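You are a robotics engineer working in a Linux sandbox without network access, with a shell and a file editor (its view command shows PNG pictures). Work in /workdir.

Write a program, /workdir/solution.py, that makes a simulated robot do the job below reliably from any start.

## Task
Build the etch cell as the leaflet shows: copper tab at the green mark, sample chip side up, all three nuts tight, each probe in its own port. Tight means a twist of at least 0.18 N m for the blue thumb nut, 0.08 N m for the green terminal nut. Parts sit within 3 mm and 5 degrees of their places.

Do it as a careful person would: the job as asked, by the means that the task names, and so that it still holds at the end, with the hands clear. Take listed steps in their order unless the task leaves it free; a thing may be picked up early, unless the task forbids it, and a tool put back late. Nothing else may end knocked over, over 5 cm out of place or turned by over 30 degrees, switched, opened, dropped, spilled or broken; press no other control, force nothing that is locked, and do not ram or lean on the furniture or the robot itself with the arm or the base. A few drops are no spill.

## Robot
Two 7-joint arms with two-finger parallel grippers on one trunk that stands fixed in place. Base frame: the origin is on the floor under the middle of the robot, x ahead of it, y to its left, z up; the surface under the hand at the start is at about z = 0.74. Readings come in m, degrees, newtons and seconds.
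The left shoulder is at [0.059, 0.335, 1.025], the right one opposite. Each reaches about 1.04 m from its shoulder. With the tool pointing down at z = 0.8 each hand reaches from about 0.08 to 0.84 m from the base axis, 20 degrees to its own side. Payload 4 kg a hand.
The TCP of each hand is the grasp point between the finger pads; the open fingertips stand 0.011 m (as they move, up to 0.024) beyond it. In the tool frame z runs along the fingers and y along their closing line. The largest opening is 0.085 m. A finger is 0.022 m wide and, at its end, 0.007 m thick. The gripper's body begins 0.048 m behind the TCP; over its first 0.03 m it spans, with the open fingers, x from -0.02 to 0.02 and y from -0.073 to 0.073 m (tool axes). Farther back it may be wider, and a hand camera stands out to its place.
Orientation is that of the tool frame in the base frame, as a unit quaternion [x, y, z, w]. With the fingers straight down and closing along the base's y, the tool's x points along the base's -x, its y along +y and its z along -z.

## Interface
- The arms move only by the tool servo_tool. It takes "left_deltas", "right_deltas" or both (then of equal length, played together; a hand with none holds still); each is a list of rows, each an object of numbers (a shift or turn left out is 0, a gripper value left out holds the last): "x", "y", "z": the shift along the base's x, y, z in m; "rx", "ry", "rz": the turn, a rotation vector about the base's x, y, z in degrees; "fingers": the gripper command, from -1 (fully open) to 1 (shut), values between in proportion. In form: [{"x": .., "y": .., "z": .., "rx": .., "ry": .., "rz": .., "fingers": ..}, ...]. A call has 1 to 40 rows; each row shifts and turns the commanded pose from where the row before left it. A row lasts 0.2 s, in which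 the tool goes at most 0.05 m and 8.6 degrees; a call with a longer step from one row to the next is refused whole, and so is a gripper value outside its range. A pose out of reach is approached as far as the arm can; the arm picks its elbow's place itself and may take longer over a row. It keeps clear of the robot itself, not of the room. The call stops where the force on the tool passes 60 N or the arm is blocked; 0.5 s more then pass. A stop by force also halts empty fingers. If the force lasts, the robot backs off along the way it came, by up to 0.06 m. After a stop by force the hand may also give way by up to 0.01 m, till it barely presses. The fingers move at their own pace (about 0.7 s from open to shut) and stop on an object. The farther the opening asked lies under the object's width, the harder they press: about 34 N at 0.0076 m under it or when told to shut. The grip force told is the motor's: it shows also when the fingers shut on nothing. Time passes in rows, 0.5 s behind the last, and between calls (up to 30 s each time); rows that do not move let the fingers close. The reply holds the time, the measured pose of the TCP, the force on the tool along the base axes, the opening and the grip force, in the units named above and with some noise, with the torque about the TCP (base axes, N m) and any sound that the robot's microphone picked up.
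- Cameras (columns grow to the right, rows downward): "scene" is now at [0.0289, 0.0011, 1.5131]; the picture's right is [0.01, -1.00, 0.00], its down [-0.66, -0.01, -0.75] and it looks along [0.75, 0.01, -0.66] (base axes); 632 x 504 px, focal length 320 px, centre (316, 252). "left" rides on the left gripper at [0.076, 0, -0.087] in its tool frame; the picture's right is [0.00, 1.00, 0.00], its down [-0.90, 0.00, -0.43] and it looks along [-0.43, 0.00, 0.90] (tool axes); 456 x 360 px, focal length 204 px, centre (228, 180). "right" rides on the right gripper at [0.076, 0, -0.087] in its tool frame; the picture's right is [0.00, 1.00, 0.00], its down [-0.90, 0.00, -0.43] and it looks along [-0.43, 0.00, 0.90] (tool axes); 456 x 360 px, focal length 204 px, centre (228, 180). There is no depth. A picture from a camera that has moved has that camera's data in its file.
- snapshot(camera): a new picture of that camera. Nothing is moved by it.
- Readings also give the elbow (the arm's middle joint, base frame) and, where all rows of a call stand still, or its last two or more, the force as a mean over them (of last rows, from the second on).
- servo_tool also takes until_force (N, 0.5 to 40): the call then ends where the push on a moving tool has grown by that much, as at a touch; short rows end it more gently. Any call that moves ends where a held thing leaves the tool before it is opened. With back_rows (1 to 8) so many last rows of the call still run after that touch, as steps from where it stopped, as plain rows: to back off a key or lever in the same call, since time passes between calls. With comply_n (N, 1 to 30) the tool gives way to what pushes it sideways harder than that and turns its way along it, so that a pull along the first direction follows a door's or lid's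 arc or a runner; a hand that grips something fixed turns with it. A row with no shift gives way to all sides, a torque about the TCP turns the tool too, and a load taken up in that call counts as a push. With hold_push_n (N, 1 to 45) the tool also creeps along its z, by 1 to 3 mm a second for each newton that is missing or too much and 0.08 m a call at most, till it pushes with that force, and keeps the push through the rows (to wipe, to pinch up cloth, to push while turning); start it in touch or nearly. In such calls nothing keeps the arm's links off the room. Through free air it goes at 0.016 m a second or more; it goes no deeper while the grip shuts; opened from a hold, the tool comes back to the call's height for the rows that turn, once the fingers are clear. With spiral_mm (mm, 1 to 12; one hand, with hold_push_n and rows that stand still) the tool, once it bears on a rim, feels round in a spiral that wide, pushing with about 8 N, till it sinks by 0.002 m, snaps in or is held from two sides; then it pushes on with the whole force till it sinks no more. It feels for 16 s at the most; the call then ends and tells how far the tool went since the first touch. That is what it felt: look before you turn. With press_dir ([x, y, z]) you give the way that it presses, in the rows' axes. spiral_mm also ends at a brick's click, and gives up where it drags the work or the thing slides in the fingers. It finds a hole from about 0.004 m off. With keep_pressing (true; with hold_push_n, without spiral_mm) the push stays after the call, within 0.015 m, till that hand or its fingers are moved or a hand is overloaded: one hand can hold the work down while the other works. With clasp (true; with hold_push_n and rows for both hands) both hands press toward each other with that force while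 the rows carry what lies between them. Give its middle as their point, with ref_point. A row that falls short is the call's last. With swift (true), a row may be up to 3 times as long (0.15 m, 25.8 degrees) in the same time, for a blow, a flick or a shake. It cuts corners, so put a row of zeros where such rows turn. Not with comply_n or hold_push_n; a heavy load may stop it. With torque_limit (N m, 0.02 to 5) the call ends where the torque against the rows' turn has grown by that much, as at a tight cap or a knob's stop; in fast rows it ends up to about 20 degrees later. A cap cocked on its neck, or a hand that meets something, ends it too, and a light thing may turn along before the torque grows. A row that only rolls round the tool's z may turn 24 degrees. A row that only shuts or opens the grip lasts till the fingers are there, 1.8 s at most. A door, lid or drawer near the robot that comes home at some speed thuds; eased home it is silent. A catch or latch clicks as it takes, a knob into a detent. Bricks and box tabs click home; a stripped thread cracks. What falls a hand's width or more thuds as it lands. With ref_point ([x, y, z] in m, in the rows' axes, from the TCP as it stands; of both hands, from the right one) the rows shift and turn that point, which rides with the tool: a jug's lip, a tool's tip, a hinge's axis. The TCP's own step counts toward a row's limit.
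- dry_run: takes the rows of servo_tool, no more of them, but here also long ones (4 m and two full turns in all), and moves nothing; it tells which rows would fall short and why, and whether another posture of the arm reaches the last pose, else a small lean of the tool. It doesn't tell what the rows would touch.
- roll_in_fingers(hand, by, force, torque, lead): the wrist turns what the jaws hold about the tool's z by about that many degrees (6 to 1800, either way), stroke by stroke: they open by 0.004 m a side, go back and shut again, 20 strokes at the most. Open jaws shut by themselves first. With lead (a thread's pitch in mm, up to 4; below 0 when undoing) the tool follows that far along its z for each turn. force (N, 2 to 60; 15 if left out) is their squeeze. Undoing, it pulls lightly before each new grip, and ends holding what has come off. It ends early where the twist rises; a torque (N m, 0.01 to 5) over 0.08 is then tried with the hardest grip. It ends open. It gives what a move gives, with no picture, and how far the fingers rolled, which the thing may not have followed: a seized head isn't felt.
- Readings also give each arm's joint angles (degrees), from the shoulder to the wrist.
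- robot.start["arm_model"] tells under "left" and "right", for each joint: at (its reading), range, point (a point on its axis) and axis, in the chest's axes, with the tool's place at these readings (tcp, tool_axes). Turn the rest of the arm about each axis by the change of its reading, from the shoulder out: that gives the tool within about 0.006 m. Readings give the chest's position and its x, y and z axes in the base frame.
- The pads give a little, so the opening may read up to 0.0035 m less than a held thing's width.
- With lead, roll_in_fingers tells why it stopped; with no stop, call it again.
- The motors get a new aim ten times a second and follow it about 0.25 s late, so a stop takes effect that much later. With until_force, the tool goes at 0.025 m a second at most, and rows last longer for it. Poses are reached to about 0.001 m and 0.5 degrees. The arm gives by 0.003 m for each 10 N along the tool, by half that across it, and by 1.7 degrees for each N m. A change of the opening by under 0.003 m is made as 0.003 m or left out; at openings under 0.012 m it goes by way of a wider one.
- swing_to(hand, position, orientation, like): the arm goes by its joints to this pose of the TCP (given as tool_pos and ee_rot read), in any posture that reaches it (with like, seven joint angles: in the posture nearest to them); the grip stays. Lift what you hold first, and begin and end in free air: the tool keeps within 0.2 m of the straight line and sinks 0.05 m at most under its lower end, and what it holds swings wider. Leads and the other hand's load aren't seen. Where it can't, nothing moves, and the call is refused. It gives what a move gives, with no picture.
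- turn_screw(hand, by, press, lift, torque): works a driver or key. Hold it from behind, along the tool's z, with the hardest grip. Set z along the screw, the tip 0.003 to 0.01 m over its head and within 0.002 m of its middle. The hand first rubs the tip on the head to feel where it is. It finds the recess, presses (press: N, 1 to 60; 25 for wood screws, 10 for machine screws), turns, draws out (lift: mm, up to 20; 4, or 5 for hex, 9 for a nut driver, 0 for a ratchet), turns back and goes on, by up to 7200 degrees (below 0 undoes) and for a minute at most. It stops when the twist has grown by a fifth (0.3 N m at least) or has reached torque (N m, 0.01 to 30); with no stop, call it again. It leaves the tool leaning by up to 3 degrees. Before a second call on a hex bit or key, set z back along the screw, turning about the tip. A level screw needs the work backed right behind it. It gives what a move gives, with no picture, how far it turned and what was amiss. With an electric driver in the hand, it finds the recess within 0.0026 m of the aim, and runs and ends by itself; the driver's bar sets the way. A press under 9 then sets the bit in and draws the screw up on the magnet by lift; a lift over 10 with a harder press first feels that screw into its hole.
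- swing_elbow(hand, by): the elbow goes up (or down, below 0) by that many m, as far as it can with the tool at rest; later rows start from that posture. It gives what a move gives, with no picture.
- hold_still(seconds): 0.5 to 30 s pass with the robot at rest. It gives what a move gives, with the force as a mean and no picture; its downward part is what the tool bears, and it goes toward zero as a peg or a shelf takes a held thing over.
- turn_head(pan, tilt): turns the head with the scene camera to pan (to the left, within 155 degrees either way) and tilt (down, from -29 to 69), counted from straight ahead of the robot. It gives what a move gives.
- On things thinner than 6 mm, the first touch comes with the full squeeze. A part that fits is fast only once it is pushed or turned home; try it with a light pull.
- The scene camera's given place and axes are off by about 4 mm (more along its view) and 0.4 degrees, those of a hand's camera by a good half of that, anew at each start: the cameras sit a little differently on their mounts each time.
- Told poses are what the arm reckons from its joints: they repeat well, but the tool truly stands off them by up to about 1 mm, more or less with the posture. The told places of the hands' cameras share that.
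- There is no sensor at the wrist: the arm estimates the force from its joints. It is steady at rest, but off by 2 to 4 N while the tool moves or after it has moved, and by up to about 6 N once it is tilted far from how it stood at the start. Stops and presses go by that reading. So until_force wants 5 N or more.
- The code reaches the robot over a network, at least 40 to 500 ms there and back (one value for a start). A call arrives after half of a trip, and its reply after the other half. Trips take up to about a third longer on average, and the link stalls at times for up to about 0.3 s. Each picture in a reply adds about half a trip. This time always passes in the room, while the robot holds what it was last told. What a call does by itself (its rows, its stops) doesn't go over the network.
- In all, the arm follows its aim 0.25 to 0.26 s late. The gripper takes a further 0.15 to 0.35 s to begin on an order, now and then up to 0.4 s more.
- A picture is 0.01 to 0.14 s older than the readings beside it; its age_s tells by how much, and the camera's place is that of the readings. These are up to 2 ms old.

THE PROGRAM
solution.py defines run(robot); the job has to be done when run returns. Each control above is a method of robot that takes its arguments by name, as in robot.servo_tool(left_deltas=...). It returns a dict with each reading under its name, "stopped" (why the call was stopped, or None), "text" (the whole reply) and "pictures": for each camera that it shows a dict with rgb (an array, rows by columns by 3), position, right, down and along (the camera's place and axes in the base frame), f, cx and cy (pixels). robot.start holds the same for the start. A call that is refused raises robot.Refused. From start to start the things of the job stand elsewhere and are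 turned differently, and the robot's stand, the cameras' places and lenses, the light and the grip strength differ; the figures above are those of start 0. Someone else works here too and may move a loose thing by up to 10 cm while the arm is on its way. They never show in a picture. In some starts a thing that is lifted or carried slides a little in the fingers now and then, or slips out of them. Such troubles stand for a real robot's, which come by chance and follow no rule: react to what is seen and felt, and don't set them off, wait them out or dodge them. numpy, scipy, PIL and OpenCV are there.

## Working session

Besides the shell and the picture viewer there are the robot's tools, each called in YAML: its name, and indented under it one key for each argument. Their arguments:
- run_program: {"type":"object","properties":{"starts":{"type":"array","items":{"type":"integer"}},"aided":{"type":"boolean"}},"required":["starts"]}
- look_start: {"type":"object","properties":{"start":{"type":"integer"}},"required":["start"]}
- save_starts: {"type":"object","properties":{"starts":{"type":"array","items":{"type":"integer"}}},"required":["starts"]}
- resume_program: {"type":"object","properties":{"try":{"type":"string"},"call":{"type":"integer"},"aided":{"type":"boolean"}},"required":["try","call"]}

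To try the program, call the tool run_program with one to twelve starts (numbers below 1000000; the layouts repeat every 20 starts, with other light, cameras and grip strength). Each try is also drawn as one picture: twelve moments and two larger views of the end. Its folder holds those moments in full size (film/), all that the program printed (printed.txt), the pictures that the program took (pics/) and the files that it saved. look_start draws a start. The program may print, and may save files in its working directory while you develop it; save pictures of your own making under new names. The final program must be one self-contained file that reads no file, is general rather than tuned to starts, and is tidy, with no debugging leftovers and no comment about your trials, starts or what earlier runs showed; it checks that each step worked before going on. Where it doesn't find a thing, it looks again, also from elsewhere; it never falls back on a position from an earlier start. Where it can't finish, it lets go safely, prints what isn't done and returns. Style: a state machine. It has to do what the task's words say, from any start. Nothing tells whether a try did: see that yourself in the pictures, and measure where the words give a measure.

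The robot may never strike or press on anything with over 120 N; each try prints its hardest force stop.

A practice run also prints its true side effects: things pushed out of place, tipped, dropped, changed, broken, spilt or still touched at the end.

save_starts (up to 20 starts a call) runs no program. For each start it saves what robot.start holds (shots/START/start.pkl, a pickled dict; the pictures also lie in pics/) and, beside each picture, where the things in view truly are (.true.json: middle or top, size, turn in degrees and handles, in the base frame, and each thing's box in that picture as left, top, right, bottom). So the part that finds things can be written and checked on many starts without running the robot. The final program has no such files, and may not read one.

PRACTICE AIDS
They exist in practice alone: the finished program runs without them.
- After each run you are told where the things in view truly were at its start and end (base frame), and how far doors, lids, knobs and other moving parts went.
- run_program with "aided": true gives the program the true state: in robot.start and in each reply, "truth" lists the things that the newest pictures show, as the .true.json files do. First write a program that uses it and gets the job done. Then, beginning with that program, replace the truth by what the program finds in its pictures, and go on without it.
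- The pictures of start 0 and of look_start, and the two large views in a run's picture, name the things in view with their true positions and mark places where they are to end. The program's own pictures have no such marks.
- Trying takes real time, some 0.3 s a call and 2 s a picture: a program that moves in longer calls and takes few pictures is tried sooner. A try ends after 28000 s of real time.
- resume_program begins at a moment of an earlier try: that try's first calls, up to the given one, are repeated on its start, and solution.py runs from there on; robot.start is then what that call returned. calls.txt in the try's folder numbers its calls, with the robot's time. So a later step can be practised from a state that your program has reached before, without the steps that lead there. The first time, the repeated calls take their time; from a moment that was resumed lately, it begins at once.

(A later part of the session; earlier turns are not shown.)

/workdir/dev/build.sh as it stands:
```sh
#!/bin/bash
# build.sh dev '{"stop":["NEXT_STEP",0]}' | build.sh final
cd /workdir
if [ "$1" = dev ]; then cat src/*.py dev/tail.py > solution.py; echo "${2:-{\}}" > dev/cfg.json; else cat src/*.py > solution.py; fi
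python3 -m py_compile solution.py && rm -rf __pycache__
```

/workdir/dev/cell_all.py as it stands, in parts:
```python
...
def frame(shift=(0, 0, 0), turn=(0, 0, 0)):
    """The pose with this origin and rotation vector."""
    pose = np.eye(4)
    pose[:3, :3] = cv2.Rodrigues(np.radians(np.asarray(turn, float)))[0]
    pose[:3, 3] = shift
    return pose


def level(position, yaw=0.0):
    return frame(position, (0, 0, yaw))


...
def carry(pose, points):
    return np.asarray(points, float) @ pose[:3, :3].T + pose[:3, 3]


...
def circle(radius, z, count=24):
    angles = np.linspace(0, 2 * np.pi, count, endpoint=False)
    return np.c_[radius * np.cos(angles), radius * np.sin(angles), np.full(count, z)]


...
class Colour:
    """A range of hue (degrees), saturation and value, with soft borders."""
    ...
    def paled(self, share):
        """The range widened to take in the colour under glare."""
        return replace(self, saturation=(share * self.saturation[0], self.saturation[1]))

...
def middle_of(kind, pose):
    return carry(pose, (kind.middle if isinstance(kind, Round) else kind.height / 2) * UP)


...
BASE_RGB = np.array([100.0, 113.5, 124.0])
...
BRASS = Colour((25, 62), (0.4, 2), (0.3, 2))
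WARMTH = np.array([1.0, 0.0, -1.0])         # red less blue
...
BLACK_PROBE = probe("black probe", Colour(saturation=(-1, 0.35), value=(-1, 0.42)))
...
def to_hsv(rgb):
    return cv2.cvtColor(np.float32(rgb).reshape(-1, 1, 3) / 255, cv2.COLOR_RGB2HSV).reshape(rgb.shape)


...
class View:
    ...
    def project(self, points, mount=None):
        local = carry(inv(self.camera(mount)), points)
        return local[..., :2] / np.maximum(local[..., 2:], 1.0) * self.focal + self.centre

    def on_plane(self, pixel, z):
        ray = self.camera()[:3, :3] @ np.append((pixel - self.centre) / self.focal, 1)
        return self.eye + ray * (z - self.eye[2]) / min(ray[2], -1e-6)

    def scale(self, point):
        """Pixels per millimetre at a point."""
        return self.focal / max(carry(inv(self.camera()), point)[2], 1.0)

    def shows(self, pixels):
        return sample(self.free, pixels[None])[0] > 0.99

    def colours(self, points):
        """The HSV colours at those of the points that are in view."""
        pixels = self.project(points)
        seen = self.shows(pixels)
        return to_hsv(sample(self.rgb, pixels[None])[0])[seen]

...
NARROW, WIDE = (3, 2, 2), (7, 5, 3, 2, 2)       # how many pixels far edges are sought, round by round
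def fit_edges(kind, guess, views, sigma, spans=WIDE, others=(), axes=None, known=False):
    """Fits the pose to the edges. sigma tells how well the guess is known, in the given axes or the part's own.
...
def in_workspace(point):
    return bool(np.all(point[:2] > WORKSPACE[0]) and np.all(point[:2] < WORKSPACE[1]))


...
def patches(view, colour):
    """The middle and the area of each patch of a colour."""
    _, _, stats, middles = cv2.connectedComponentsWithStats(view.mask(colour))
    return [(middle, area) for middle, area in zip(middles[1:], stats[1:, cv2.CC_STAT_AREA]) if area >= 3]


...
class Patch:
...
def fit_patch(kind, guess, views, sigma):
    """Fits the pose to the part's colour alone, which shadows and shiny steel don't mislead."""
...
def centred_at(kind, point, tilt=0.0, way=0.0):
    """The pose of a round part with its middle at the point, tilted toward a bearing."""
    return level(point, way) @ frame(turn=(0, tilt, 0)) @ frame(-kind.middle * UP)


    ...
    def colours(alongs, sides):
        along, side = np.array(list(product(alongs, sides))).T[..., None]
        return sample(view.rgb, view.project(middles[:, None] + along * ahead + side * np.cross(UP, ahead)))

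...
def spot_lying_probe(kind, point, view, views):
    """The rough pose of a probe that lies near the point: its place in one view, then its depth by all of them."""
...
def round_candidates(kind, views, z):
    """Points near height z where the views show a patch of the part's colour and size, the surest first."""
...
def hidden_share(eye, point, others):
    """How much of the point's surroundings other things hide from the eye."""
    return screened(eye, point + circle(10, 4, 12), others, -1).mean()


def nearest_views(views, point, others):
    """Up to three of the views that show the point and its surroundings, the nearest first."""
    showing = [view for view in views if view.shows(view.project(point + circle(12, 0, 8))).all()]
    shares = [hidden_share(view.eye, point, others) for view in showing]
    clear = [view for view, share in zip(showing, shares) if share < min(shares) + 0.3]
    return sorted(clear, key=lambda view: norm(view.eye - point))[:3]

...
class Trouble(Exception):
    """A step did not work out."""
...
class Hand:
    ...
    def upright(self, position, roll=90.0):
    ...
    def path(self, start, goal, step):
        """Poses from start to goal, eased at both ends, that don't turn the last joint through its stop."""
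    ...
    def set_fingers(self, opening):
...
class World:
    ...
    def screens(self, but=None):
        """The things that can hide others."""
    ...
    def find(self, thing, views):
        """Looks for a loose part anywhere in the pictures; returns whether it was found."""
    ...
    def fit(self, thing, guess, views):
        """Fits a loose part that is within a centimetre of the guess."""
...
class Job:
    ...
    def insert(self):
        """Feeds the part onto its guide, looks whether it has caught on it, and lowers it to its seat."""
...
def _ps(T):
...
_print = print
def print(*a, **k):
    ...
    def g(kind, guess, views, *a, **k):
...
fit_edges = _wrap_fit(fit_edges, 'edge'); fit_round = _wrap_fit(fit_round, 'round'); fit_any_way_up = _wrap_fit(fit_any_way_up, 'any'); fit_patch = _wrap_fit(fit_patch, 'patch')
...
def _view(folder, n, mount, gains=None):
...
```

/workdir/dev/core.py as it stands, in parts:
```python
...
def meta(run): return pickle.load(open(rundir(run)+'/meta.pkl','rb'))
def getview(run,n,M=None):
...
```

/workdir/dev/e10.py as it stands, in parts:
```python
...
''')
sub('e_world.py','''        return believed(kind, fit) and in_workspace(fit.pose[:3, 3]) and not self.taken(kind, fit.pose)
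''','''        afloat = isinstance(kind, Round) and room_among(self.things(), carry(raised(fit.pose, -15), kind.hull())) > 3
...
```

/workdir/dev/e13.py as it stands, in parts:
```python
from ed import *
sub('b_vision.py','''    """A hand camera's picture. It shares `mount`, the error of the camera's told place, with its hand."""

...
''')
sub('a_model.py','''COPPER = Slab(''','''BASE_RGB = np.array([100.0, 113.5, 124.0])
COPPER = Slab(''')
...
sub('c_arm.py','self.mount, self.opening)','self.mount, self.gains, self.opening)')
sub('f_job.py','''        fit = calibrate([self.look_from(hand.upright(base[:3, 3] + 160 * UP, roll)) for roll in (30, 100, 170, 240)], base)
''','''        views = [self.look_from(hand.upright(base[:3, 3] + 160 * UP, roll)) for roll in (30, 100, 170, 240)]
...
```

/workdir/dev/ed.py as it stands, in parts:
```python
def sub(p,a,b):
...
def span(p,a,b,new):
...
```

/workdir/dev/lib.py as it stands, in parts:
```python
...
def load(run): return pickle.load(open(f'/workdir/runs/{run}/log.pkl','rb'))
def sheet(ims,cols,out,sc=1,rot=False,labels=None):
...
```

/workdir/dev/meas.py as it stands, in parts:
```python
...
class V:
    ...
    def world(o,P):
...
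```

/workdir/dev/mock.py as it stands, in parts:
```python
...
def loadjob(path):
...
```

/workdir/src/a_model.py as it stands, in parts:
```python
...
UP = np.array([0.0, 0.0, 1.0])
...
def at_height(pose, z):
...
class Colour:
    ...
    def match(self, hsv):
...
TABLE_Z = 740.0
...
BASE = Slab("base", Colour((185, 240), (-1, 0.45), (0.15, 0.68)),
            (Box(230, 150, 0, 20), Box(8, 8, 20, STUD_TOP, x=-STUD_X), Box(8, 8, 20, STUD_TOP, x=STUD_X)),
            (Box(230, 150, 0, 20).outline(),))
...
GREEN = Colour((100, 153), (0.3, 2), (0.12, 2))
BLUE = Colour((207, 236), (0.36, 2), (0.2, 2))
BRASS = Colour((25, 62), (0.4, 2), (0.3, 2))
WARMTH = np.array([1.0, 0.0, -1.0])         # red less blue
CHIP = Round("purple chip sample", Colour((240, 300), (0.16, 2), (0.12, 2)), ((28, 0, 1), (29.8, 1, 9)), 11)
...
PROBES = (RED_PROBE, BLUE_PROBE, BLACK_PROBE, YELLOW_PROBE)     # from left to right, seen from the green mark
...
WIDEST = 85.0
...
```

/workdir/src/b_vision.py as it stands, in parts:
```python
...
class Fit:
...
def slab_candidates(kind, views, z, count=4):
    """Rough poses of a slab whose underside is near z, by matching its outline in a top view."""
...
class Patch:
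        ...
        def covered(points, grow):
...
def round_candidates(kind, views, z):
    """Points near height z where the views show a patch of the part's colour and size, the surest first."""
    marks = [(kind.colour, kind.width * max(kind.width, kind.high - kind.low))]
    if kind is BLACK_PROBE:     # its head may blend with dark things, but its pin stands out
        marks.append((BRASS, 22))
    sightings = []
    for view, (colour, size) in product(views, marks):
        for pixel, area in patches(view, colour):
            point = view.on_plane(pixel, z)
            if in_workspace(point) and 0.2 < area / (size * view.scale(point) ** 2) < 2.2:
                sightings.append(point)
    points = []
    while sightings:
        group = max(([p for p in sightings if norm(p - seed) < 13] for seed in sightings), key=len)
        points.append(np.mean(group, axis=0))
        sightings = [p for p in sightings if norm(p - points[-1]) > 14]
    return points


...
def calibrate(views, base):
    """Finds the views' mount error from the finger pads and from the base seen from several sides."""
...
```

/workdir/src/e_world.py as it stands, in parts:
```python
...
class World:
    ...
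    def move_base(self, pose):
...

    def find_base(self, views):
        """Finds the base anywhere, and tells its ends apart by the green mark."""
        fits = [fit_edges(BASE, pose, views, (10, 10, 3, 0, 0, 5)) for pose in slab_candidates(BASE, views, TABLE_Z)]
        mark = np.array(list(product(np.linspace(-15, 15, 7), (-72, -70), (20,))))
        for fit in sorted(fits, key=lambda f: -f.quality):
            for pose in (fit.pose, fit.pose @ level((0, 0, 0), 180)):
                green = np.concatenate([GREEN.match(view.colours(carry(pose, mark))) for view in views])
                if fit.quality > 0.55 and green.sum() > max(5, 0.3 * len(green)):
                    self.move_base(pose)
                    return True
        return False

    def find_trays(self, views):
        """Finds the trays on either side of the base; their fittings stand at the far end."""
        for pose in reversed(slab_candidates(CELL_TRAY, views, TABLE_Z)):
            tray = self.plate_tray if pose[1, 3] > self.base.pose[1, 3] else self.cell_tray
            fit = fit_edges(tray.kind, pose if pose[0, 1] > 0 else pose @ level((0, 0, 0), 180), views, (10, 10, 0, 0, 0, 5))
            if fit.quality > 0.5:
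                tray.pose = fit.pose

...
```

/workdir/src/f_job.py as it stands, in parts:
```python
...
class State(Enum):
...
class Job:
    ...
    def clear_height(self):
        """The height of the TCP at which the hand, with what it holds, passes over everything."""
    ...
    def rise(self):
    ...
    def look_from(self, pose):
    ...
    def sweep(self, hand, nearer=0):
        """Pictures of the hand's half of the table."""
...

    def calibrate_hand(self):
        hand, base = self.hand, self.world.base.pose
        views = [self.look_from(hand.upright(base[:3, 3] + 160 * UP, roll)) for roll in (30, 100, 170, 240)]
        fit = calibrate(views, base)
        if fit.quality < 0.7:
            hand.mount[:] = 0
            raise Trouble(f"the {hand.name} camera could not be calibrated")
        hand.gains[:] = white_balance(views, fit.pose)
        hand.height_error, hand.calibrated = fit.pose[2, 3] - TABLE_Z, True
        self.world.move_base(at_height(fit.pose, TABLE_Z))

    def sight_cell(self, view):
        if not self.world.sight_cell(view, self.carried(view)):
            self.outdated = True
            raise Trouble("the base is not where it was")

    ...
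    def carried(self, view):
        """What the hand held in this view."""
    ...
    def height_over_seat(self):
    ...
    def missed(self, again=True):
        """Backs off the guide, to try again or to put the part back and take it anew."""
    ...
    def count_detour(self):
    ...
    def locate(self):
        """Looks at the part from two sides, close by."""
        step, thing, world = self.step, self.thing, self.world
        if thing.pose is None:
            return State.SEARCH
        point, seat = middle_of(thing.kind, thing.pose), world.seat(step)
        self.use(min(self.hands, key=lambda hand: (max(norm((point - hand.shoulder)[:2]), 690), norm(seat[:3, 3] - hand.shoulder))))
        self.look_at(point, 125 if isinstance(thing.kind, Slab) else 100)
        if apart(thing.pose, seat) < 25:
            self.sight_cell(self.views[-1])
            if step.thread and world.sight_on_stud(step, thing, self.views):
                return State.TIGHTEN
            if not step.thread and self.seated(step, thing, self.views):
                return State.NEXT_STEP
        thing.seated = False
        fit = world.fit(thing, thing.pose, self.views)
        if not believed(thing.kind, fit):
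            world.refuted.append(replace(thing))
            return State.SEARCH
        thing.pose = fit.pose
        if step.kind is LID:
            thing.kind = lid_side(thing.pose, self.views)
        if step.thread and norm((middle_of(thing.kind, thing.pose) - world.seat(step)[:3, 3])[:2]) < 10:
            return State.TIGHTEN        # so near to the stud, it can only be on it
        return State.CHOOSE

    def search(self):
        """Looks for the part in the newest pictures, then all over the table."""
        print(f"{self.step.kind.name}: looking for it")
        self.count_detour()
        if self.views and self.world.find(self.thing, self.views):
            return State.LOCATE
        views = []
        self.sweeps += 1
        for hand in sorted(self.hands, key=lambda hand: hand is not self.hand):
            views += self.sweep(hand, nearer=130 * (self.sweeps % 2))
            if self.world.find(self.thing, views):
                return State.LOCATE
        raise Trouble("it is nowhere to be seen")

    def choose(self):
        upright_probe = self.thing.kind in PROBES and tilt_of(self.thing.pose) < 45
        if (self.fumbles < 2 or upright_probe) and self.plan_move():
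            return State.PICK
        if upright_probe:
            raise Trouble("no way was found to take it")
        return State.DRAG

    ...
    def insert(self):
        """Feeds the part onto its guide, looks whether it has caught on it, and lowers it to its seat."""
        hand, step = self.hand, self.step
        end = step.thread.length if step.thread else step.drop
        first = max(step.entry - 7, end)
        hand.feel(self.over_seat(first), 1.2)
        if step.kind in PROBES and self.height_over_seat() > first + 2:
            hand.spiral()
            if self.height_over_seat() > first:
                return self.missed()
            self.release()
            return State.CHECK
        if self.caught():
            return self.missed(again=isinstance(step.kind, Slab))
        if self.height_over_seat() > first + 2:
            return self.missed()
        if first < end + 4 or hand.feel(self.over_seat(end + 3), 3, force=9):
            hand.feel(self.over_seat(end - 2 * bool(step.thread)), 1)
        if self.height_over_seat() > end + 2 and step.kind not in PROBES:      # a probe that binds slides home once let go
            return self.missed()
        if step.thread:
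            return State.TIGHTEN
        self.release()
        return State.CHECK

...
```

```bash
cd /workdir/dev; cat > t44.py <<'E'
import mock,glob,os,pickle,sys
name='031_start89'; d='/workdir/runs/'+name
job=loadjob(name+'/states/0886_RECOVER'); w=job.world; H={h.name:h for h in job.hands}
def V(ns): return [_view(d,n,H[pickle.load(open('%s/views/%03d.pkl'%(d,n),'rb'))[2]].mount) for n in ns]
_LOG=sys.stdout
vs=V([883,886]); t=job.thing; t.pose=None
true=level((752.3,-162.7,765.4),142.7)@frame(turn=(0,83.3,0)); 
T=pickle.load(open(d+'/meta.pkl','rb'))['fits']; true=[f for f in T if f[2]==[1095,1098]][-1][4]
m=middle_of(BLACK_PROBE,true); _print('true middle',m)
for z in (755,790): _print(z,[p.round() for p in round_candidates(BLACK_PROBE,vs,z) if norm((p-m)[:2])<45])
_print([v.n for v in nearest_views(vs,m,w.screens(but=t))],[hidden_share(v.eye,m,w.screens(but=t)) for v in vs])
f=w.fit(t,centred_at(BLACK_PROBE,m),vs)
for v in vs:
    r=spot_lying_probe(BLACK_PROBE,m,v,[v]); _print(v.n,r.quality,_ps(r.pose)); 
    r=spot_lying_probe(BLACK_PROBE,m,v,vs); _print(v.n,r.quality,_ps(r.pose)); 
    _print('patch',fit_patch(BLACK_PROBE,true,[v],(4,4,4,.3,3,0)).quality, fit_edges(BLACK_PROBE,true,[v],(4,4,4,5,8,0),(4,*NARROW),w.screens(but=t),known=True).quality)
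_print(w.find(t,vs))
E
python3 t44.py | cut -c1-140; python3 - <<'E'
import sys; sys.path.insert(0,'/workdir/dev')
from core import *
M=meta('031_start89'); true=[f for f in M['fits'] if f[2]==[1095,1098]][-1][4]; m=middle_of(BLACK_PROBE,true); ims=[];L=[]
for n in (883,886,891,894,906,909,926,929,953,970,1044,1085,1095,1098):
    try: v=getview('031_start89',n,M)
    except Exception: continue
    c=np.int32(v.project(m)); h=60
    if not(0<c[0]<456 and 0<c[1]<360): continue
    im=cv2.copyMakeBorder(np.ascontiguousarray(v.orig),h,h,h,h,0)[c[1]:c[1]+2*h,c[0]:c[0]+2*h]; ims.append(cv2.resize(im,None,fx=2.2,fy=2.2,interpolation=cv2.INTER_CUBIC)); L.append(str(n))
sheet(ims,6,'/workdir/pics/a.png',1,True,L)
E
```

```text
true middle [ 708.45 -128.42  771.98]
755 []
790 []
[883, 886] [np.float64(0.0), np.float64(0.0)]
    any black probe [883, 886] q0.36 [750.6 -169.8 744.5 y145.0 t88.9] d(42.19 -41.36 28.49 | -106.1 33.5 108.1)
883 0.8565858 [751.2 -170.0 745.7 y145.0 t90.0]
883 0.4282929 [751.2 -170.0 745.7 y145.0 t90.0]
    patch black probe [883] q0.33 [750.0 -153.2 777.2 y142.7 t83.1] d(-10.84 -6.04 8.94 | 0.0 -0.1 0.0)
    edge black probe [883] q1.00 [752.8 -163.5 763.9 y-18.6 t90.2] d(1.40 0.34 -1.14 | -2.6 6.9 0.0)
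patch 0.3282243 1.0
886 0.5577479 [664.5 -176.2 766.9 y31.5 t90.0]
886 0.2793495 [663.9 -175.4 768.6 y31.5 t90.0]
    patch black probe [886] q0.17 [753.1 -160.5 763.3 y142.7 t82.7] d(2.16 -2.28 0.44 | 0.1 -0.6 0.0)
    edge black probe [886] q0.89 [754.5 -163.0 765.2 y127.8 t89.7] d(0.02 -1.13 -1.93 | -2.8 6.5 0.0)
patch 0.17240316 0.8888888888888888
    round black probe [883, 886] q0.07 [766.4 -276.4 750.0 y-90.0 t0.0] d(-1.71 3.46 0.00 | 0.0 0.0 0.0)
    patch black probe [883, 886] q-0.02 [768.0 -268.2 741.4 y-90.0 t0.0] d(-8.11 1.52 -8.62 | 0.0 0.0 0.0)
    round black probe [883, 886] q0.49 [766.0 -319.4 750.0 y-90.0 t0.0] d(-2.63 3.02 0.00 | 0.0 0.0 0.0)
    patch black probe [883, 886] q0.39 [760.0 -320.8 746.7 y-90.0 t0.0] d(1.41 -6.01 -3.26 | 0.0 0.0 0.0)
    round black probe [883, 886] q0.23 [757.5 -367.5 750.0 y-90.0 t0.0] d(1.48 -5.43 0.00 | 0.0 0.0 0.0)
    patch black probe [883, 886] q0.21 [750.7 -368.6 746.3 y-90.0 t0.0] d(1.02 -6.77 -3.67 | 0.0 0.0 0.0)
    round black probe [] q0.00 [762.9 -410.1 750.0 y-90.0 t0.0] d(0.00 0.00 0.00 | 0.0 0.0 0.0)
    patch black probe [] q0.00 [762.9 -410.1 750.0 y-90.0 t0.0] d(0.00 0.00 0.00 | 0.0 0.0 0.0)
    round black probe [883, 886] q0.02 [649.8 -104.1 801.9 y-89.5 t0.0] d(-0.62 -0.62 0.00 | 0.0 0.0 -0.0)
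    patch black probe [883, 886] q-10.53 [649.7 -104.8 801.1 y-89.5 t0.0] d(0.73 -0.09 -0.80 | 0.0 0.0 -0.0)
    round black probe [883, 886] q0.00 [649.1 -83.7 801.9 y-89.5 t0.0] d(1.96 -1.11 0.00 | 0.0 0.0 -0.0)
    patch black probe [883, 886] q-3.19 [649.7 -82.0 800.6 y-89.5 t0.0] d(-1.65 0.60 -1.26 | 0.0 0.0 -0.0)
    round black probe [886, 883] q-0.00 [649.2 -61.5 801.9 y-89.5 t0.0] d(2.80 -0.83 0.00 | 0.0 0.0 -0.0)
    patch black probe [886, 883] q-1.63 [649.6 -59.2 800.4 y-89.5 t0.0] d(-2.35 0.42 -1.41 | 0.0 0.0 -0.0)
    round black probe [886, 883] q0.00 [646.1 -33.1 801.9 y-89.5 t0.0] d(-2.66 -3.71 0.00 | 0.0 0.0 -0.0)
    patch black probe [886, 883] q-1.87 [649.4 -35.3 802.6 y-89.5 t0.0] d(2.21 3.32 0.76 | 0.0 0.0 -0.0)
    any black probe [883, 886] q0.06 [622.6 -217.7 759.6 y-114.4 t96.1] d(-21.76 -51.03 60.61 | -54.9 84.2 49.4)
    round black probe [883, 886] q0.49 [766.0 -319.4 750.0 y-90.0 t0.0] d(-2.63 3.02 0.00 | 0.0 0.0 0.0)
    patch black probe [883, 886] q0.39 [760.0 -320.8 746.7 y-90.0 t0.0] d(1.41 -6.01 -3.26 | 0.0 0.0 0.0)
    round black probe [883, 886] q0.23 [757.5 -367.5 750.0 y-90.0 t0.0] d(1.48 -5.43 0.00 | 0.0 0.0 0.0)
    patch black probe [883, 886] q0.21 [750.7 -368.6 746.3 y-90.0 t0.0] d(1.02 -6.77 -3.67 | 0.0 0.0 0.0)
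    any black probe [883, 886] q0.66 [780.2 -399.7 779.7 y98.4 t87.8] d(3.61 -41.05 80.72 | -73.6 63.7 76.5)
    round black probe [883, 886] q0.02 [649.8 -104.1 801.9 y-89.5 t0.0] d(-0.62 -0.62 0.00 | 0.0 0.0 -0.0)
    patch black probe [883, 886] q-10.53 [649.7 -104.8 801.1 y-89.5 t0.0] d(0.73 -0.09 -0.80 | 0.0 0.0 -0.0)
    round black probe [883, 886] q0.00 [649.1 -83.7 801.9 y-89.5 t0.0] d(1.96 -1.11 0.00 | 0.0 0.0 -0.0)
    patch black probe [883, 886] q-3.19 [649.7 -82.0 800.6 y-89.5 t0.0] d(-1.65 0.60 -1.26 | 0.0 0.0 -0.0)
    any black probe [886] q0.39 [630.6 -164.1 716.2 y101.5 t89.9] d(15.39 -65.53 17.17 | -77.6 63.4 77.7)
    any black probe [883] q0.53 [844.1 -77.7 777.3 y-73.5 t85.6] d(-12.81 67.23 43.25 | 53.1 73.2 -57.6)
    round black probe [883, 886] q0.49 [766.0 -319.4 750.0 y-90.0 t0.0] d(-2.63 3.02 0.00 | 0.0 0.0 0.0)
    patch black probe [883, 886] q0.39 [760.0 -320.8 746.7 y-90.0 t0.0] d(1.41 -6.01 -3.26 | 0.0 0.0 0.0)
    any black probe [883, 886] q0.66 [780.6 -400.2 778.9 y98.5 t87.2] d(11.06 -81.34 44.86 | -73.2 63.1 76.9)
    round black probe [] q0.00 [762.9 -410.1 750.0 y-90.0 t0.0] d(0.00 0.00 0.00 | 0.0 0.0 0.0)
    patch black probe [] q0.00 [762.9 -410.1 750.0 y-90.0 t0.0] d(0.00 0.00 0.00 | 0.0 0.0 0.0)
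    round black probe [883, 886] q0.02 [649.8 -104.1 801.9 y-89.5 t0.0] d(-0.62 -0.62 0.00 | 0.0 0.0 -0.0)
    patch black probe [883, 886] q-10.53 [649.7 -104.8 801.1 y-89.5 t0.0] d(0.73 -0.09 -0.80 | 0.0 0.0 -0.0)
    round black probe [883, 886] q0.00 [649.1 -83.7 801.9 y-89.5 t0.0] d(1.96 -1.11 0.00 | 0.0 0.0 -0.0)
    patch black probe [883, 886] q-3.19 [649.7 -82.0 800.6 y-89.5 t0.0] d(-1.65 0.60 -1.26 | 0.0 0.0 -0.0)
    any black probe [886] q0.28 [631.3 -153.5 751.3 y-77.0 t90.1] d(16.38 -65.90 17.30 | -78.9 62.7 78.7)
    any black probe [883] q0.43 [832.9 -46.0 796.9 y90.0 t90.8] d(-0.57 47.39 62.95 | 69.8 69.9 -68.9)
    any black probe [886, 883] q0.08 [721.9 80.1 824.0 y-171.9 t87.5] d(56.88 19.20 30.02 | 119.5 10.2 -124.8)
    any black probe [883, 886] q0.02 [676.2 -214.4 862.1 y-93.8 t96.1] d(-10.59 -58.15 68.12 | -71.6 75.1 64.6)
    any black probe [883] q0.08 [317.5 -130.5 846.1 y23.5 t89.3] d(-60.66 -14.91 52.06 | -18.4 87.9 18.6)
    any black probe [883] q0.53 [819.2 -60.0 826.8 y104.6 t90.6] d(-4.73 57.87 32.75 | 59.1 75.9 -58.5)
    round black probe [883, 886] q0.07 [766.4 -276.4 750.0 y-90.0 t0.0] d(-1.71 3.46 0.00 | 0.0 0.0 0.0)
    patch black probe [883, 886] q-0.02 [768.0 -268.2 741.4 y-90.0 t0.0] d(-8.11 1.52 -8.62 | 0.0 0.0 0.0)
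    any black probe [883, 886] q0.31 [763.8 -311.4 860.6 y-82.9 t92.6] d(6.52 -60.79 66.59 | -78.1 66.5 74.7)
    round black probe [883, 886] q0.49 [766.0 -319.4 750.0 y-90.0 t0.0] d(-2.63 3.02 0.00 | 0.0 0.0 0.0)
    patch black probe [883, 886] q0.39 [760.0 -320.8 746.7 y-90.0 t0.0] d(1.41 -6.01 -3.26 | 0.0 0.0 0.0)
    any black probe [886, 883] q0.10 [624.2 77.8 811.8 y2.8 t88.1] d(-52.14 5.40 17.78 | -3.2 88.1 3.2)
    round black probe [883, 886] q0.00 [649.1 -83.7 801.9 y-89.5 t0.0] d(1.96 -1.11 0.00 | 0.0 0.0 -0.0)
    patch black probe [883, 886] q-3.19 [649.7 -82.0 800.6 y-89.5 t0.0] d(-1.65 0.60 -1.26 | 0.0 0.0 -0.0)
    round black probe [886, 883] q-0.00 [649.2 -61.5 801.9 y-89.5 t0.0] d(2.80 -0.83 0.00 | 0.0 0.0 -0.0)
    patch black probe [886, 883] q-1.63 [649.6 -59.2 800.4 y-89.5 t0.0] d(-2.35 0.42 -1.41 | 0.0 0.0 -0.0)
    any black probe [886, 883] q0.09 [622.0 -130.2 832.9 y98.7 t83.1] d(7.70 -61.43 38.87 | -70.3 60.1 79.3)
    any black probe [886] q0.05 [818.1 71.4 842.7 y-67.1 t84.6] d(-13.74 60.08 48.65 | 50.7 73.3 -55.4)
    any black probe [886, 883] q0.09 [697.8 -173.6 815.8 y175.7 t85.8] d(75.81 -25.42 21.84 | -120.7 3.8 129.8)
    any black probe [883] q0.09 [765.6 -22.2 878.1 y112.2 t91.6] d(-15.72 51.01 84.11 | 53.4 79.8 -51.9)
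    any black probe [886] q0.52 [860.6 -151.7 852.5 y104.9 t92.3] d(-5.92 65.32 58.46 | 59.8 77.5 -57.4)
False
```

View /workdir/pics/a.png

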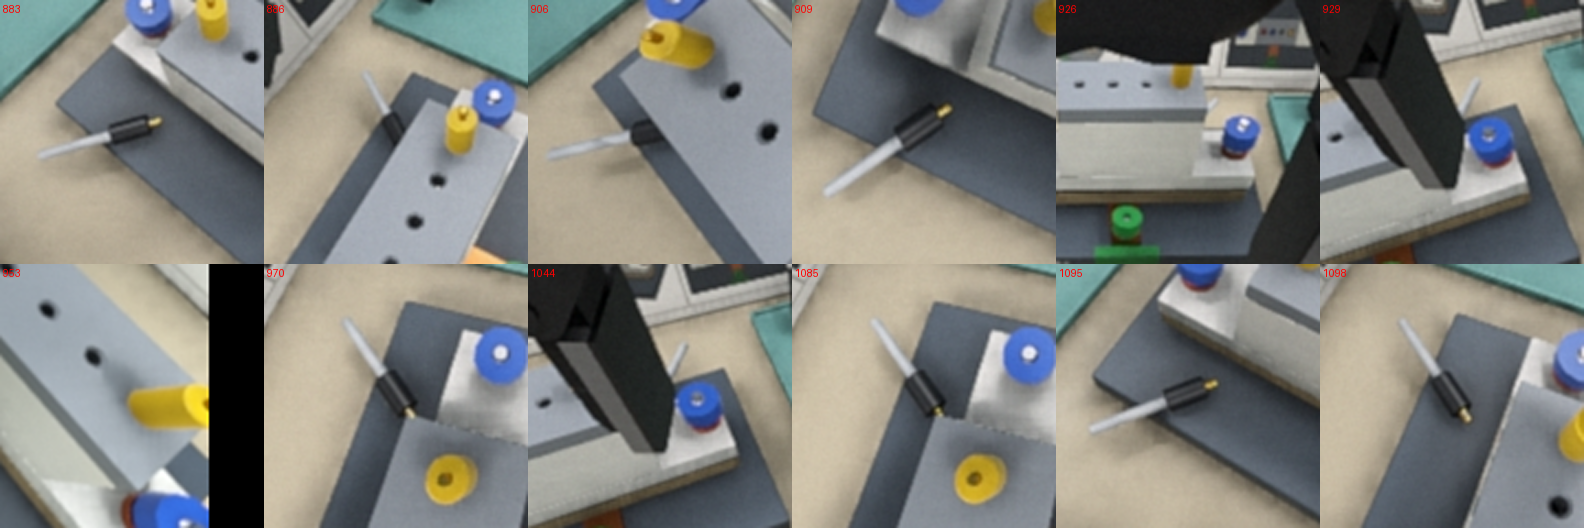

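```bash
cd /workdir/dev; python3 - <<'E'
from core import *
M=meta('031_start89'); true=[f for f in M['fits'] if f[2]==[1095,1098]][-1][4]; m=middle_of(BLACK_PROBE,true); pin=carry(true,(0,0,72))
for n in (883,909,970,1085,1095,1098):
    v=getview('031_start89',n,M); c=v.project(pin)
    print(n,'scale %.2f'%v.scale(pin),[(p.round(),a,round(a/22/v.scale(pin)**2,2)) for p,a in patches(v,BRASS) if norm(p-c)<12],[(p.round(),a) for p,a in patches(v,BLACK_PROBE.colour) if norm(p-v.project(m))<15])
    x,y=np.int32(c); w=v.rgb[y-8:y+8,x-8:x+8]; k=np.unravel_index((w@WARMTH).argmax(),w.shape[:2]); print('   ',w[k],to_hsv(w)[k], 'head',np.median(v.colours(m+circle(2,0,8)),axis=0),'base',np.median(v.colours(m+circle(2,-10,8)+(-10,20,0)),axis=0))
E
```

```text
883 scale 0.75 [] []
    [182.96 170.85 121.71] [48.13  0.33  0.72] head [220.53   0.05   0.24] base [213.85   0.13   0.4 ]
909 scale 0.88 [(array([192.,  78.]), np.int32(12), np.float64(0.7))] []
    [169.85 151.06  95.79] [44.78  0.44  0.67] head [221.36   0.06   0.27] base [212.23   0.16   0.29]
970 scale 0.84 [] []
    [182.48 172.17 143.47] [44.14  0.21  0.72] head [217.19   0.06   0.23] base [214.9    0.1    0.54]
1085 scale 0.84 [] []
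    [135.64 129.34  85.83] [52.42  0.37  0.53] head [211.01   0.08   0.24] base [210.3    0.1    0.54]
1095 scale 0.82 [(array([216., 164.]), np.int32(15), np.float64(1.01))] []
    [165.47 146.3   81.82] [46.25  0.51  0.65] head [218.84   0.07   0.27] base [211.95   0.16   0.33]
1098 scale 0.85 [] []
    [160.34 145.26 109.53] [42.2   0.32  0.63] head [220.27   0.07   0.23] base [212.7    0.14   0.39]
```

```bash
cd /workdir/dev; cat > t45.py <<'E'
from core import *
import collections
cases=[]
for d in sorted(glob.glob('/workdir/runs/02[468]_*')):
    name=os.path.basename(d); M=None
    for f in sorted(glob.glob(d+'/views/*.tru')):
        try: T=pickle.load(open(f,'rb'))
        except Exception: T=json.load(open(f))
        for t in T:
            if 'black' in t['name'] and 'probe' in t['name'] and t.get('tilt',0)>50 and t['centre'][2]<0.79:
                cases.append((name,int(os.path.basename(f)[:-4]),t))
print(len(cases),cases[0] if cases else None, collections.Counter(c[0] for c in cases))
pickle.dump(cases,open('bl.pkl','wb'))
E
python3 t45.py
```

```text
556 ('024_start120', 1000, {'name': 'black heat probe', 'centre': [0.724, -0.353, 0.755], 'size': [0.014, 0.014, 0.075], 'yaw': 173.0, 'tilt': 90, 'foot_top_z': [0.748, 0.763]}) Counter({'024_start125': 144, '024_start121': 67, '024_start137': 64, '024_start131': 52, '026_start156': 51, '024_start133': 47, '024_start120': 39, '028_start171': 27, '028_start163': 16, '028_start169': 12, '028_start165': 10, '026_start149': 9, '028_start173': 8, '026_start143': 5, '026_start146': 5})
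```

```bash
cd /workdir/dev; cat > t46.py <<'E'
from core import *
import collections
cases=pickle.load(open('bl.pkl','rb')); WB=pickle.load(open('wb.pkl','rb'))
Ms={}
def withgains(name):
    if name not in Ms:
        M=meta(name); M['gains']={}
        for h in ('left','right'):
            b=np.median([r['base'] for hh,r in WB[name].values() if hh==h and 'base' in r][-4:],axis=0); g=BASE_RGB/b; M['gains'][h]=np.float32(g/min(1,g.min()))
        Ms[name]=M
    return Ms[name]
M=meta('031_start89'); true=[f for f in M['fits'] if f[2]==[1095,1098]][-1][4]; m=middle_of(BLACK_PROBE,true)
items=[('031_start89',n,m,True) for n in (883,909,970,1085,1095,1098)]
for name,n,t in cases: items.append((name,n,1000*np.array(t['centre']),False))
marks={'own':(BLACK_PROBE.colour,336),'brass.4':(BRASS,22),'brass.25':(BRASS.paled(.62),22),'brass.2':(BRASS.paled(.5),22),'jet.3':(Colour(saturation=(-1,.12),value=(-1,.31)),336),'jet.33':(Colour(saturation=(-1,.12),value=(-1,.34)),336),'v.28':(Colour(saturation=(-1,.35),value=(-1,.28)),336)}
R=collections.defaultdict(list); F=collections.defaultdict(list)
for name,n,c,sp in items:
    v=getview(name,n,withgains(name))
    if not v.shows(v.project(c+circle(25,0,8))).all() or norm(v.eye-c)<110: continue
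    row={}
    for k,(col,size) in marks.items():
        hit=0;fa=0
        for px,area in patches(v,col):
            p=v.on_plane(px,c[2])
            if in_workspace(p) and .2<area/(size*v.scale(p)**2)<2.2:
                if norm(p-c)<(22 if sp else 42): hit=1
                else: fa+=1
        R[k].append(hit); F[k].append(fa); row[k]=hit
    if sp: print(n,row)
for k in R: print(k,len(R[k]),'recall %.2f'%np.mean(R[k]),'with own %.2f'%np.mean(np.maximum(R[k],R['own'])),'with own+brass.25 %.2f'%np.mean(np.max([R[k],R['own'],R['brass.25']],axis=0)),'false/view %.1f'%np.mean(F[k]))
E
python3 t46.py
```

```text
883 {'own': 0, 'brass.4': 0, 'brass.25': 1, 'brass.2': 1, 'jet.3': 1, 'jet.33': 1, 'v.28': 1}
909 {'own': 0, 'brass.4': 1, 'brass.25': 1, 'brass.2': 1, 'jet.3': 1, 'jet.33': 1, 'v.28': 0}
970 {'own': 0, 'brass.4': 0, 'brass.25': 0, 'brass.2': 1, 'jet.3': 1, 'jet.33': 1, 'v.28': 1}
1085 {'own': 0, 'brass.4': 0, 'brass.25': 1, 'brass.2': 1, 'jet.3': 1, 'jet.33': 1, 'v.28': 1}
1095 {'own': 0, 'brass.4': 1, 'brass.25': 1, 'brass.2': 1, 'jet.3': 1, 'jet.33': 0, 'v.28': 0}
1098 {'own': 0, 'brass.4': 0, 'brass.25': 1, 'brass.2': 1, 'jet.3': 1, 'jet.33': 1, 'v.28': 1}
own 330 recall 0.62 with own 0.62 with own+brass.25 0.93 false/view 3.5
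brass.4 330 recall 0.60 with own 0.85 with own+brass.25 0.95 false/view 2.3
brass.25 330 recall 0.65 with own 0.93 with own+brass.25 0.93 false/view 3.8
brass.2 330 recall 0.60 with own 0.92 with own+brass.25 0.95 false/view 5.8
jet.3 330 recall 0.56 with own 0.86 with own+brass.25 0.96 false/view 3.9
jet.33 330 recall 0.64 with own 0.88 with own+brass.25 0.97 false/view 4.5
v.28 330 recall 0.91 with own 0.92 with own+brass.25 1.00 false/view 3.0
```

```bash
cd /workdir/dev; grep -n "BRASS" ../src/*.py; cat > e14.py <<'E'
from ed import *
sub('a_model.py','''BRASS = Colour((25, 62), (0.4, 2), (0.3, 2))
''','''BRASS = Colour((25, 62), (0.25, 2), (0.3, 2))
JET = Colour(saturation=(-1, 0.35), value=(-1, 0.28))
''')
sub('b_vision.py','''    if kind is BLACK_PROBE:     # its head may blend with dark things, but its pin stands out
        marks.append((BRASS, 22))
''','''    if kind is BLACK_PROBE:     # its head may blend with dark things, but then its darkest side or its pin stands out
        marks += [(JET, marks[0][1]), (BRASS, 22)]
''')
span('e_world.py','''    def find_base(self, views):''','''    def find_trays(''','''    def find_base(self, views):
        """Finds the base anywhere, and tells its ends apart by the green mark. Where it was, it may be partly covered."""
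        guesses = [(pose, 0.0) for pose in slab_candidates(BASE, views, TABLE_Z)]
        guesses += [(self.base.pose, 0.1)] * (self.base.pose is not None)
        fits = [Fit(fit.pose, fit.quality + credit) for pose, credit in guesses
                for fit in [fit_edges(BASE, pose, views, (10, 10, 3, 0, 0, 5))]]
        mark = np.array(list(product(np.linspace(-15, 15, 7), (-72, -70), (20,))))
        for fit in sorted(fits, key=lambda f: -f.quality):
            for pose in (fit.pose, fit.pose @ level((0, 0, 0), 180)):
                green = np.concatenate([GREEN.match(view.colours(carry(pose, mark))) for view in views])
                if fit.quality > 0.55 and green.sum() > max(5, 0.3 * len(green)):
                    self.move_base(pose)
                    return True
        return False

''')
sub('f_job.py','''    def calibrate_hand(self):
        hand, base = self.hand, self.world.base.pose
        views = [self.look_from(hand.upright(base[:3, 3] + 160 * UP, roll)) for roll in (30, 100, 170, 240)]
        fit = calibrate(views, base)
''','''    def circle_cell(self):
        """Pictures of the cell from all sides."""
        self.rise()
        self.hand.set_fingers(WIDEST)
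        over = at_height(self.world.base.pose, max(TABLE_Z + 160, self.clear_height()))[:3, 3]
        return [self.look_from(self.hand.upright(over, roll)) for roll in (30, 100, 170, 240)]

    def calibrate_hand(self):
        hand, views = self.hand, self.circle_cell()
        fit = calibrate(views, self.world.base.pose)
''')
sub('f_job.py','''    def sight_cell(self, view):
        if not self.world.sight_cell(view, self.carried(view)):
''','''    def sight_cell(self, view, views=()):
        """Measures the base in the view or, failing that, looks for it in the other views."""
        if not (self.world.sight_cell(view, self.carried(view)) or views and self.world.find_base(views)):
''')
sub('f_job.py','''            self.sight_cell(self.views[-1])
            if step.thread and''','''            self.sight_cell(self.views[-1], self.views)
            if step.thread and''')
span('f_job.py','''    def search(self):''','''    def choose(self):''','''    def search(self):
        """Looks for the part in the newest pictures, then round the cell, then all over the table."""
        print(f"{self.step.kind.name}: looking for it")
        self.count_detour()
        if self.views and self.world.find(self.thing, self.views):
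            return State.LOCATE
        views = self.circle_cell()
        if self.world.find(self.thing, views):
            return State.LOCATE
        self.sweeps += 1
        for hand in sorted(self.hands, key=lambda hand: hand is not self.hand):
            views += self.sweep(hand, nearer=130 * (self.sweeps % 2))
            if self.world.find(self.thing, views):
                return State.LOCATE
        raise Trouble("it is nowhere to be seen")

''')
sub('f_job.py','''        if self.height_over_seat() > end + 2 and step.kind not in PROBES:      # a probe that binds slides home once let go
            return self.missed()
''','''        # A probe that binds slides home once let go; but after a miss it may have been pushed up, and stand on the lid.
        if self.height_over_seat() > end + 2 and (step.kind not in PROBES or self.misses):
            return self.missed()
''')
E
python3 e14.py; cat res.sh; cat ../src/d_plan.py
```

```text
../src/a_model.py:290:BRASS = Colour((25, 62), (0.4, 2), (0.3, 2))
../src/b_vision.py:628:        marks.append((BRASS, 22))
#!/bin/bash
# res.sh RUN STATEFILE ['extra json'] : build for resuming
cd /workdir; d=$(ls -d runs/$1* | head -1); f=$(ls $d/states/$2* | grep -v '\.r$' | tail -1); echo $f
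dev/build.sh dev "{\"resume\":\"/workdir/$f\"${3:+,$3}}"


# ---------------------------------------------------------------------------------------------
# Choosing a grasp
# ---------------------------------------------------------------------------------------------

FINGER_GAP = 5.0        # on each side of a part, with the fingers open round it
CRAMPED_GAP = 3.0       # where there is no room for more
LIFT = 55.0
ANY_PITCH, CAMERA_ABOVE, IN_LINE = range(-180, 180, 5), range(-25, 90, 5), range(1)


def room_among(things, points, padding=0.0):
    """The smallest gap between the points and the things, each taken as a column that stands on the table."""
    padding = np.broadcast_to(padding, len(points))
    if np.any(points[:, 2] - padding < TABLE_Z + 0.5):
        return 0.0
    room = 20.0
    for thing in things:
        hull = carry(thing.pose, thing.kind.hull())
        near = np.all((points > (*hull.min(axis=0)[:2] - 30, 0)) & (points < hull.max(axis=0) + 30), axis=1)
        if not near.any():
            continue
        if isinstance(thing.kind, Round):
            middle = hull.mean(axis=0)
            gaps = norm((points[near] - middle)[:, :2], axis=1) - norm((hull - middle)[:, :2], axis=1).max()
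            columns = [(gaps, points[near, 2] - hull[:, 2].max())]
        else:
            x, y, z = carry(inv(thing.pose), points[near]).T
            columns = [(np.hypot((abs(x - box.x) - box.length / 2).clip(0), (abs(y - box.y) - box.width / 2).clip(0)),
                        z - box.top) for box in thing.kind.boxes]
        for gaps, heights in columns:
            room = np.min((gaps - padding[near])[heights - padding[near] < 0.5], initial=room)
    return room


def hand_room(things, tool, width, gap=FINGER_GAP):
    """The room that the hand has there, with the fingers shut on this width or open round it."""
    return min(room_among(things, carry(tool, points), padding) for points, padding in map(hand_points, (width, width + 2 * gap)))


def part_room(things, kind, pose):
    """The room round a part that rests at this pose."""
    points = carry(pose, kind.hull() if isinstance(kind, Round) else edge_samples(kind)[0])
    points[:, 2] = points[:, 2].clip(min=underside(kind, pose) + 2)
    return room_among(things, points)


@dataclass
class Plan:
    hand: Hand
    grip: np.ndarray    # the tool's pose in the part's frame
    start: np.ndarray   # the part's pose as it is taken
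    goal: np.ndarray    # and as it is let go
    gap: float          # between each open finger and the part


@dataclass(eq=False)
class Target:
    """Where a part may be put."""
    poses: list
    entry: float = 0.0
    lowest_tips: float = TIP_GAP    # over the part's lowest point
    pitches: range = ANY_PITCH      # of the tool against a round part's axis; over 0 the camera is on the upper side


def stances(hand, poses, grip, lift):
    """Those of the part's poses at which the arm can hold it by this grip, each with a cost, the best first."""
    result = []
    for pose in poses:
        tool = pose @ grip
        if tool[2, 2] > -0.33:
            continue
        lean, roll = hand.attitude(tool)
        reach = norm(hand.arm(raised(tool, lift)))
        outward = -tool[:3, 2] @ heading(bearing(hand.arm(tool)))
        if 300 < reach < REACH and 20 < roll < 270 and outward < 0.5:
            leaning = norm(lean) / 10 + (max(norm(lean) - 45, 0) / 12) ** 2 + 4 * max(outward, 0)
            result.append((leaning + (abs(roll - 110) / 70) ** 2 + max(reach - 695, 0) / 10, pose))
    return sorted(result, key=lambda stance: stance[0])


def grip_band(kind):
    """The middle and the half height of the band of the part's side that the fingers may take."""
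    low, high = (kind.low, kind.high) if isinstance(kind, Round) else (kind.boxes[0].bottom, kind.boxes[0].top)
    half = min(high - low, 20) / 2
    return high - half, half


def grips(kind, target):
    """Grips that have the edge of the fingertips at the middle of the band, each with a cost."""
    middle, _ = grip_band(kind)
    if isinstance(kind, Round):
        sites, pitches = [(0, 0)], target.pitches
    else:
        sites = product((-27, 27) if kind is COPPER else (-24, -12, 0, 12, 24), (0, 180))
        pitches = range(-65, 66, 5) if kind is OVERTURNED_LID else np.arange(-25, 25.1, 2.5)
    for (x, yaw), pitch in product(sites, pitches):
        yield abs(x) / 10, tool_pose((x, 0, middle), yaw, pitch) @ frame((0, 0, -fingertip(kind.width)))


def deepest(kind, pose, grip, lowest_tips):
    """How much deeper the grip can be before the fingertips come too near to what the part rests on."""
    tool = pose @ grip
    tips = carry(tool, [(x, 0, fingertip(kind.width)) for x in (-PAD_HALF, PAD_HALF)])
    return (tips[:, 2].min() - underside(kind, pose) - lowest_tips) / -tool[2, 2]


def overlap(kind, grip):
    """Over what height the pads bear on the part's side."""
    middle, half = grip_band(kind)
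    tips = carry(grip, (0, 0, fingertip(kind.width)))
    xs = (0,) if isinstance(kind, Round) else tips[0] + np.linspace(-9, 9, 7)
    x, _, z = carry(inv(grip), [(x, 0, middle + z) for x in xs for z in np.linspace(-half, half, 81)]).T
    return 2 * half * np.mean((abs(x) < PAD_HALF - 1.5) & (z < fingertip(kind.width)))


def roomiest(options, grip, kind, things, gap=FINGER_GAP):
    """The cheapest of the stances in which the hand has room, with its cost."""
    best = (np.inf, None)
    for cost, pose in options:
        if cost >= best[0]:
            break
        room = hand_room(things, pose @ grip, kind.width, gap)
        if isinstance(kind, Slab):
            points, padding = hand_points(kind.width + 2 * gap)
            room = min(room, 2 * room_among([Thing(kind, pose)], carry(pose @ grip, points), padding))
        if room > 0.5:
            best = min(best, (cost + 0.6 * max(8 - room, 0) + 8 * max(1.8 - room, 0), pose), key=lambda stance: stance[0])
    return best


def plan_moves(thing, target, hands, obstacles, gap=FINGER_GAP):
    """Ways for one hand to take the thing to the target, the best first."""
    kind = thing.kind
    starts = [thing.pose] if isinstance(kind, Slab) else spun(thing.pose)
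    shifts = (0,) if isinstance(kind, Slab) or target.pitches == IN_LINE else (0, -3, 3, -5, 5, -7, 7)
    options = []
    for hand, (grip_cost, shallow) in product(hands, list(grips(kind, target))):
        picks = stances(hand, starts, shallow, LIFT)
        places = picks and stances(hand, target.poses, shallow, target.entry + 15)
        for shift in shifts if places else ():
            grip = shallow @ frame((shift, 0, 0))
            depth = min(grip_band(kind)[1], deepest(kind, picks[0][1], grip, TIP_GAP),
                        deepest(kind, places[0][1], grip, target.lowest_tips))
            for less in (0, 2, 4):
                deep = grip @ frame((0, 0, depth - less))
                bearing_height = overlap(kind, deep)
                if bearing_height > 1.9:
                    cost = grip_cost + abs(shift) / 3 + less / 2 + 20 / bearing_height
                    options.append((cost + picks[0][0] + places[0][0], cost, hand, deep, picks, places))
    found = []
    for bound, cost, hand, grip, picks, places in sorted(options, key=lambda option: option[0]):
        while found and found[0][0] <= bound:
            yield found.pop(0)[1]
        pick_cost, start = roomiest(picks, grip, kind, obstacles, gap)
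        place_cost, goal = roomiest(places if start is not None else (), grip, kind, obstacles)
        if goal is not None:
            found.append((cost + pick_cost + place_cost, Plan(hand, grip, start, goal, gap)))
            found.sort(key=lambda entry: entry[0])
    yield from (plan for _, plan in found)


def drag_shifts(thing, obstacles, length, enough):
    """Shifts of the thing by this length, the best first: away from other things till it has enough room, then toward the robot."""
    def merit(shift):
        rooms = [part_room(obstacles, thing.kind, shifted(thing.pose, share * shift)) for share in (0.25, 0.5, 1)]
        return np.minimum(rooms, enough).sum() - 0.2 * norm((thing.pose[:3, 3] + shift)[:2] - (450, 0))

    return sorted((length * heading(way) for way in range(0, 360, 15)), key=merit, reverse=True)


def plan_drags(thing, shifts, hands, obstacles):
    """Ways to draw the thing along under the shut fingertips: a hand, its pose on the thing, and one of the shifts."""
    kind, pose = thing.kind, thing.pose
    if isinstance(kind, Round):
        top = carry(pose, [circle(kind.width / 2, z) for z in (kind.low, kind.high)])[..., 2].max()
        spots = [(*middle_of(kind, pose)[:2], top)]
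    else:
        spots = carry(pose, [(x, 0, kind.boxes[0].top) for x in (-24, 24)])
    places = [place for spot in spots for place in spun(level(spot))]
    options = []
    for pitch, roll, x, y in product(range(-30, 31, 15), range(-30, 31, 15), (-8, 0, 8), (-5, 0, 5)):
        grip = DOWN @ frame(turn=(roll, pitch, 0)) @ frame((-x, -y, -fingertip(0)))
        corners = carry(grip, list(product((-PAD_HALF, PAD_HALF), (-7, 7), (fingertip(0),))))
        if corners[:, 2].min() > -1.6:      # the point x, y of the fingertips is all but their lowest
            options += [(cost + np.hypot(x, y) / 8, hand, place @ grip)
                        for hand in hands for cost, place in stances(hand, places, grip, LIFT)]
    options.sort(key=lambda option: option[0])
    for shift, (_, hand, tool) in product(shifts, options):
        if all(hand_room(obstacles, shifted(tool, share * shift), 0, 0) > 1 for share in (0, 0.5, 1)):
            yield hand, tool, shift


def spun(pose):
    """The poses in which a round part looks the same; in finer steps if it lies, for the hand then leans by them."""
    return [pose @ level((0, 0, 0), yaw) for yaw in np.arange(0, 360, 7.5 if abs(pose[2, 2]) < 0.5 else 15)]


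def tipping(kind, flat, lean):
    """The poses in which a slab stands on one end, turned so far from lying flat that it tips over onto its other side."""
    poses = [flat @ level((0, 0, 0), way) @ frame(turn=(0, end * lean, 0)) for way in range(0, 360, 15) for end in (-1, 1)]
    return [raised(pose, flat[2, 3] - underside(kind, pose)) for pose in poses]


def free_spot(base, obstacles, radius):
    """A place on the bare table in front of the base, for both hands."""
    def merit(spot):
        ring = np.vstack([circle(r, TABLE_Z + 1) for r in np.arange(0, radius + 1, 15)]) + (*spot, 0)
        return 20 * room_among(obstacles, ring) - norm(spot - base[:2, 3]) - abs(spot[1]) / 2

    return max((np.array(spot, float) for spot in product(range(370, 500, 20), range(-180, 181, 30))), key=merit)
```

```bash
cd /workdir/dev; ./res.sh 031_start99 0203_RECOVER '"stop":["NEXT_STEP",4]'
```

```text
runs/031_start99/states/0203_RECOVER
```

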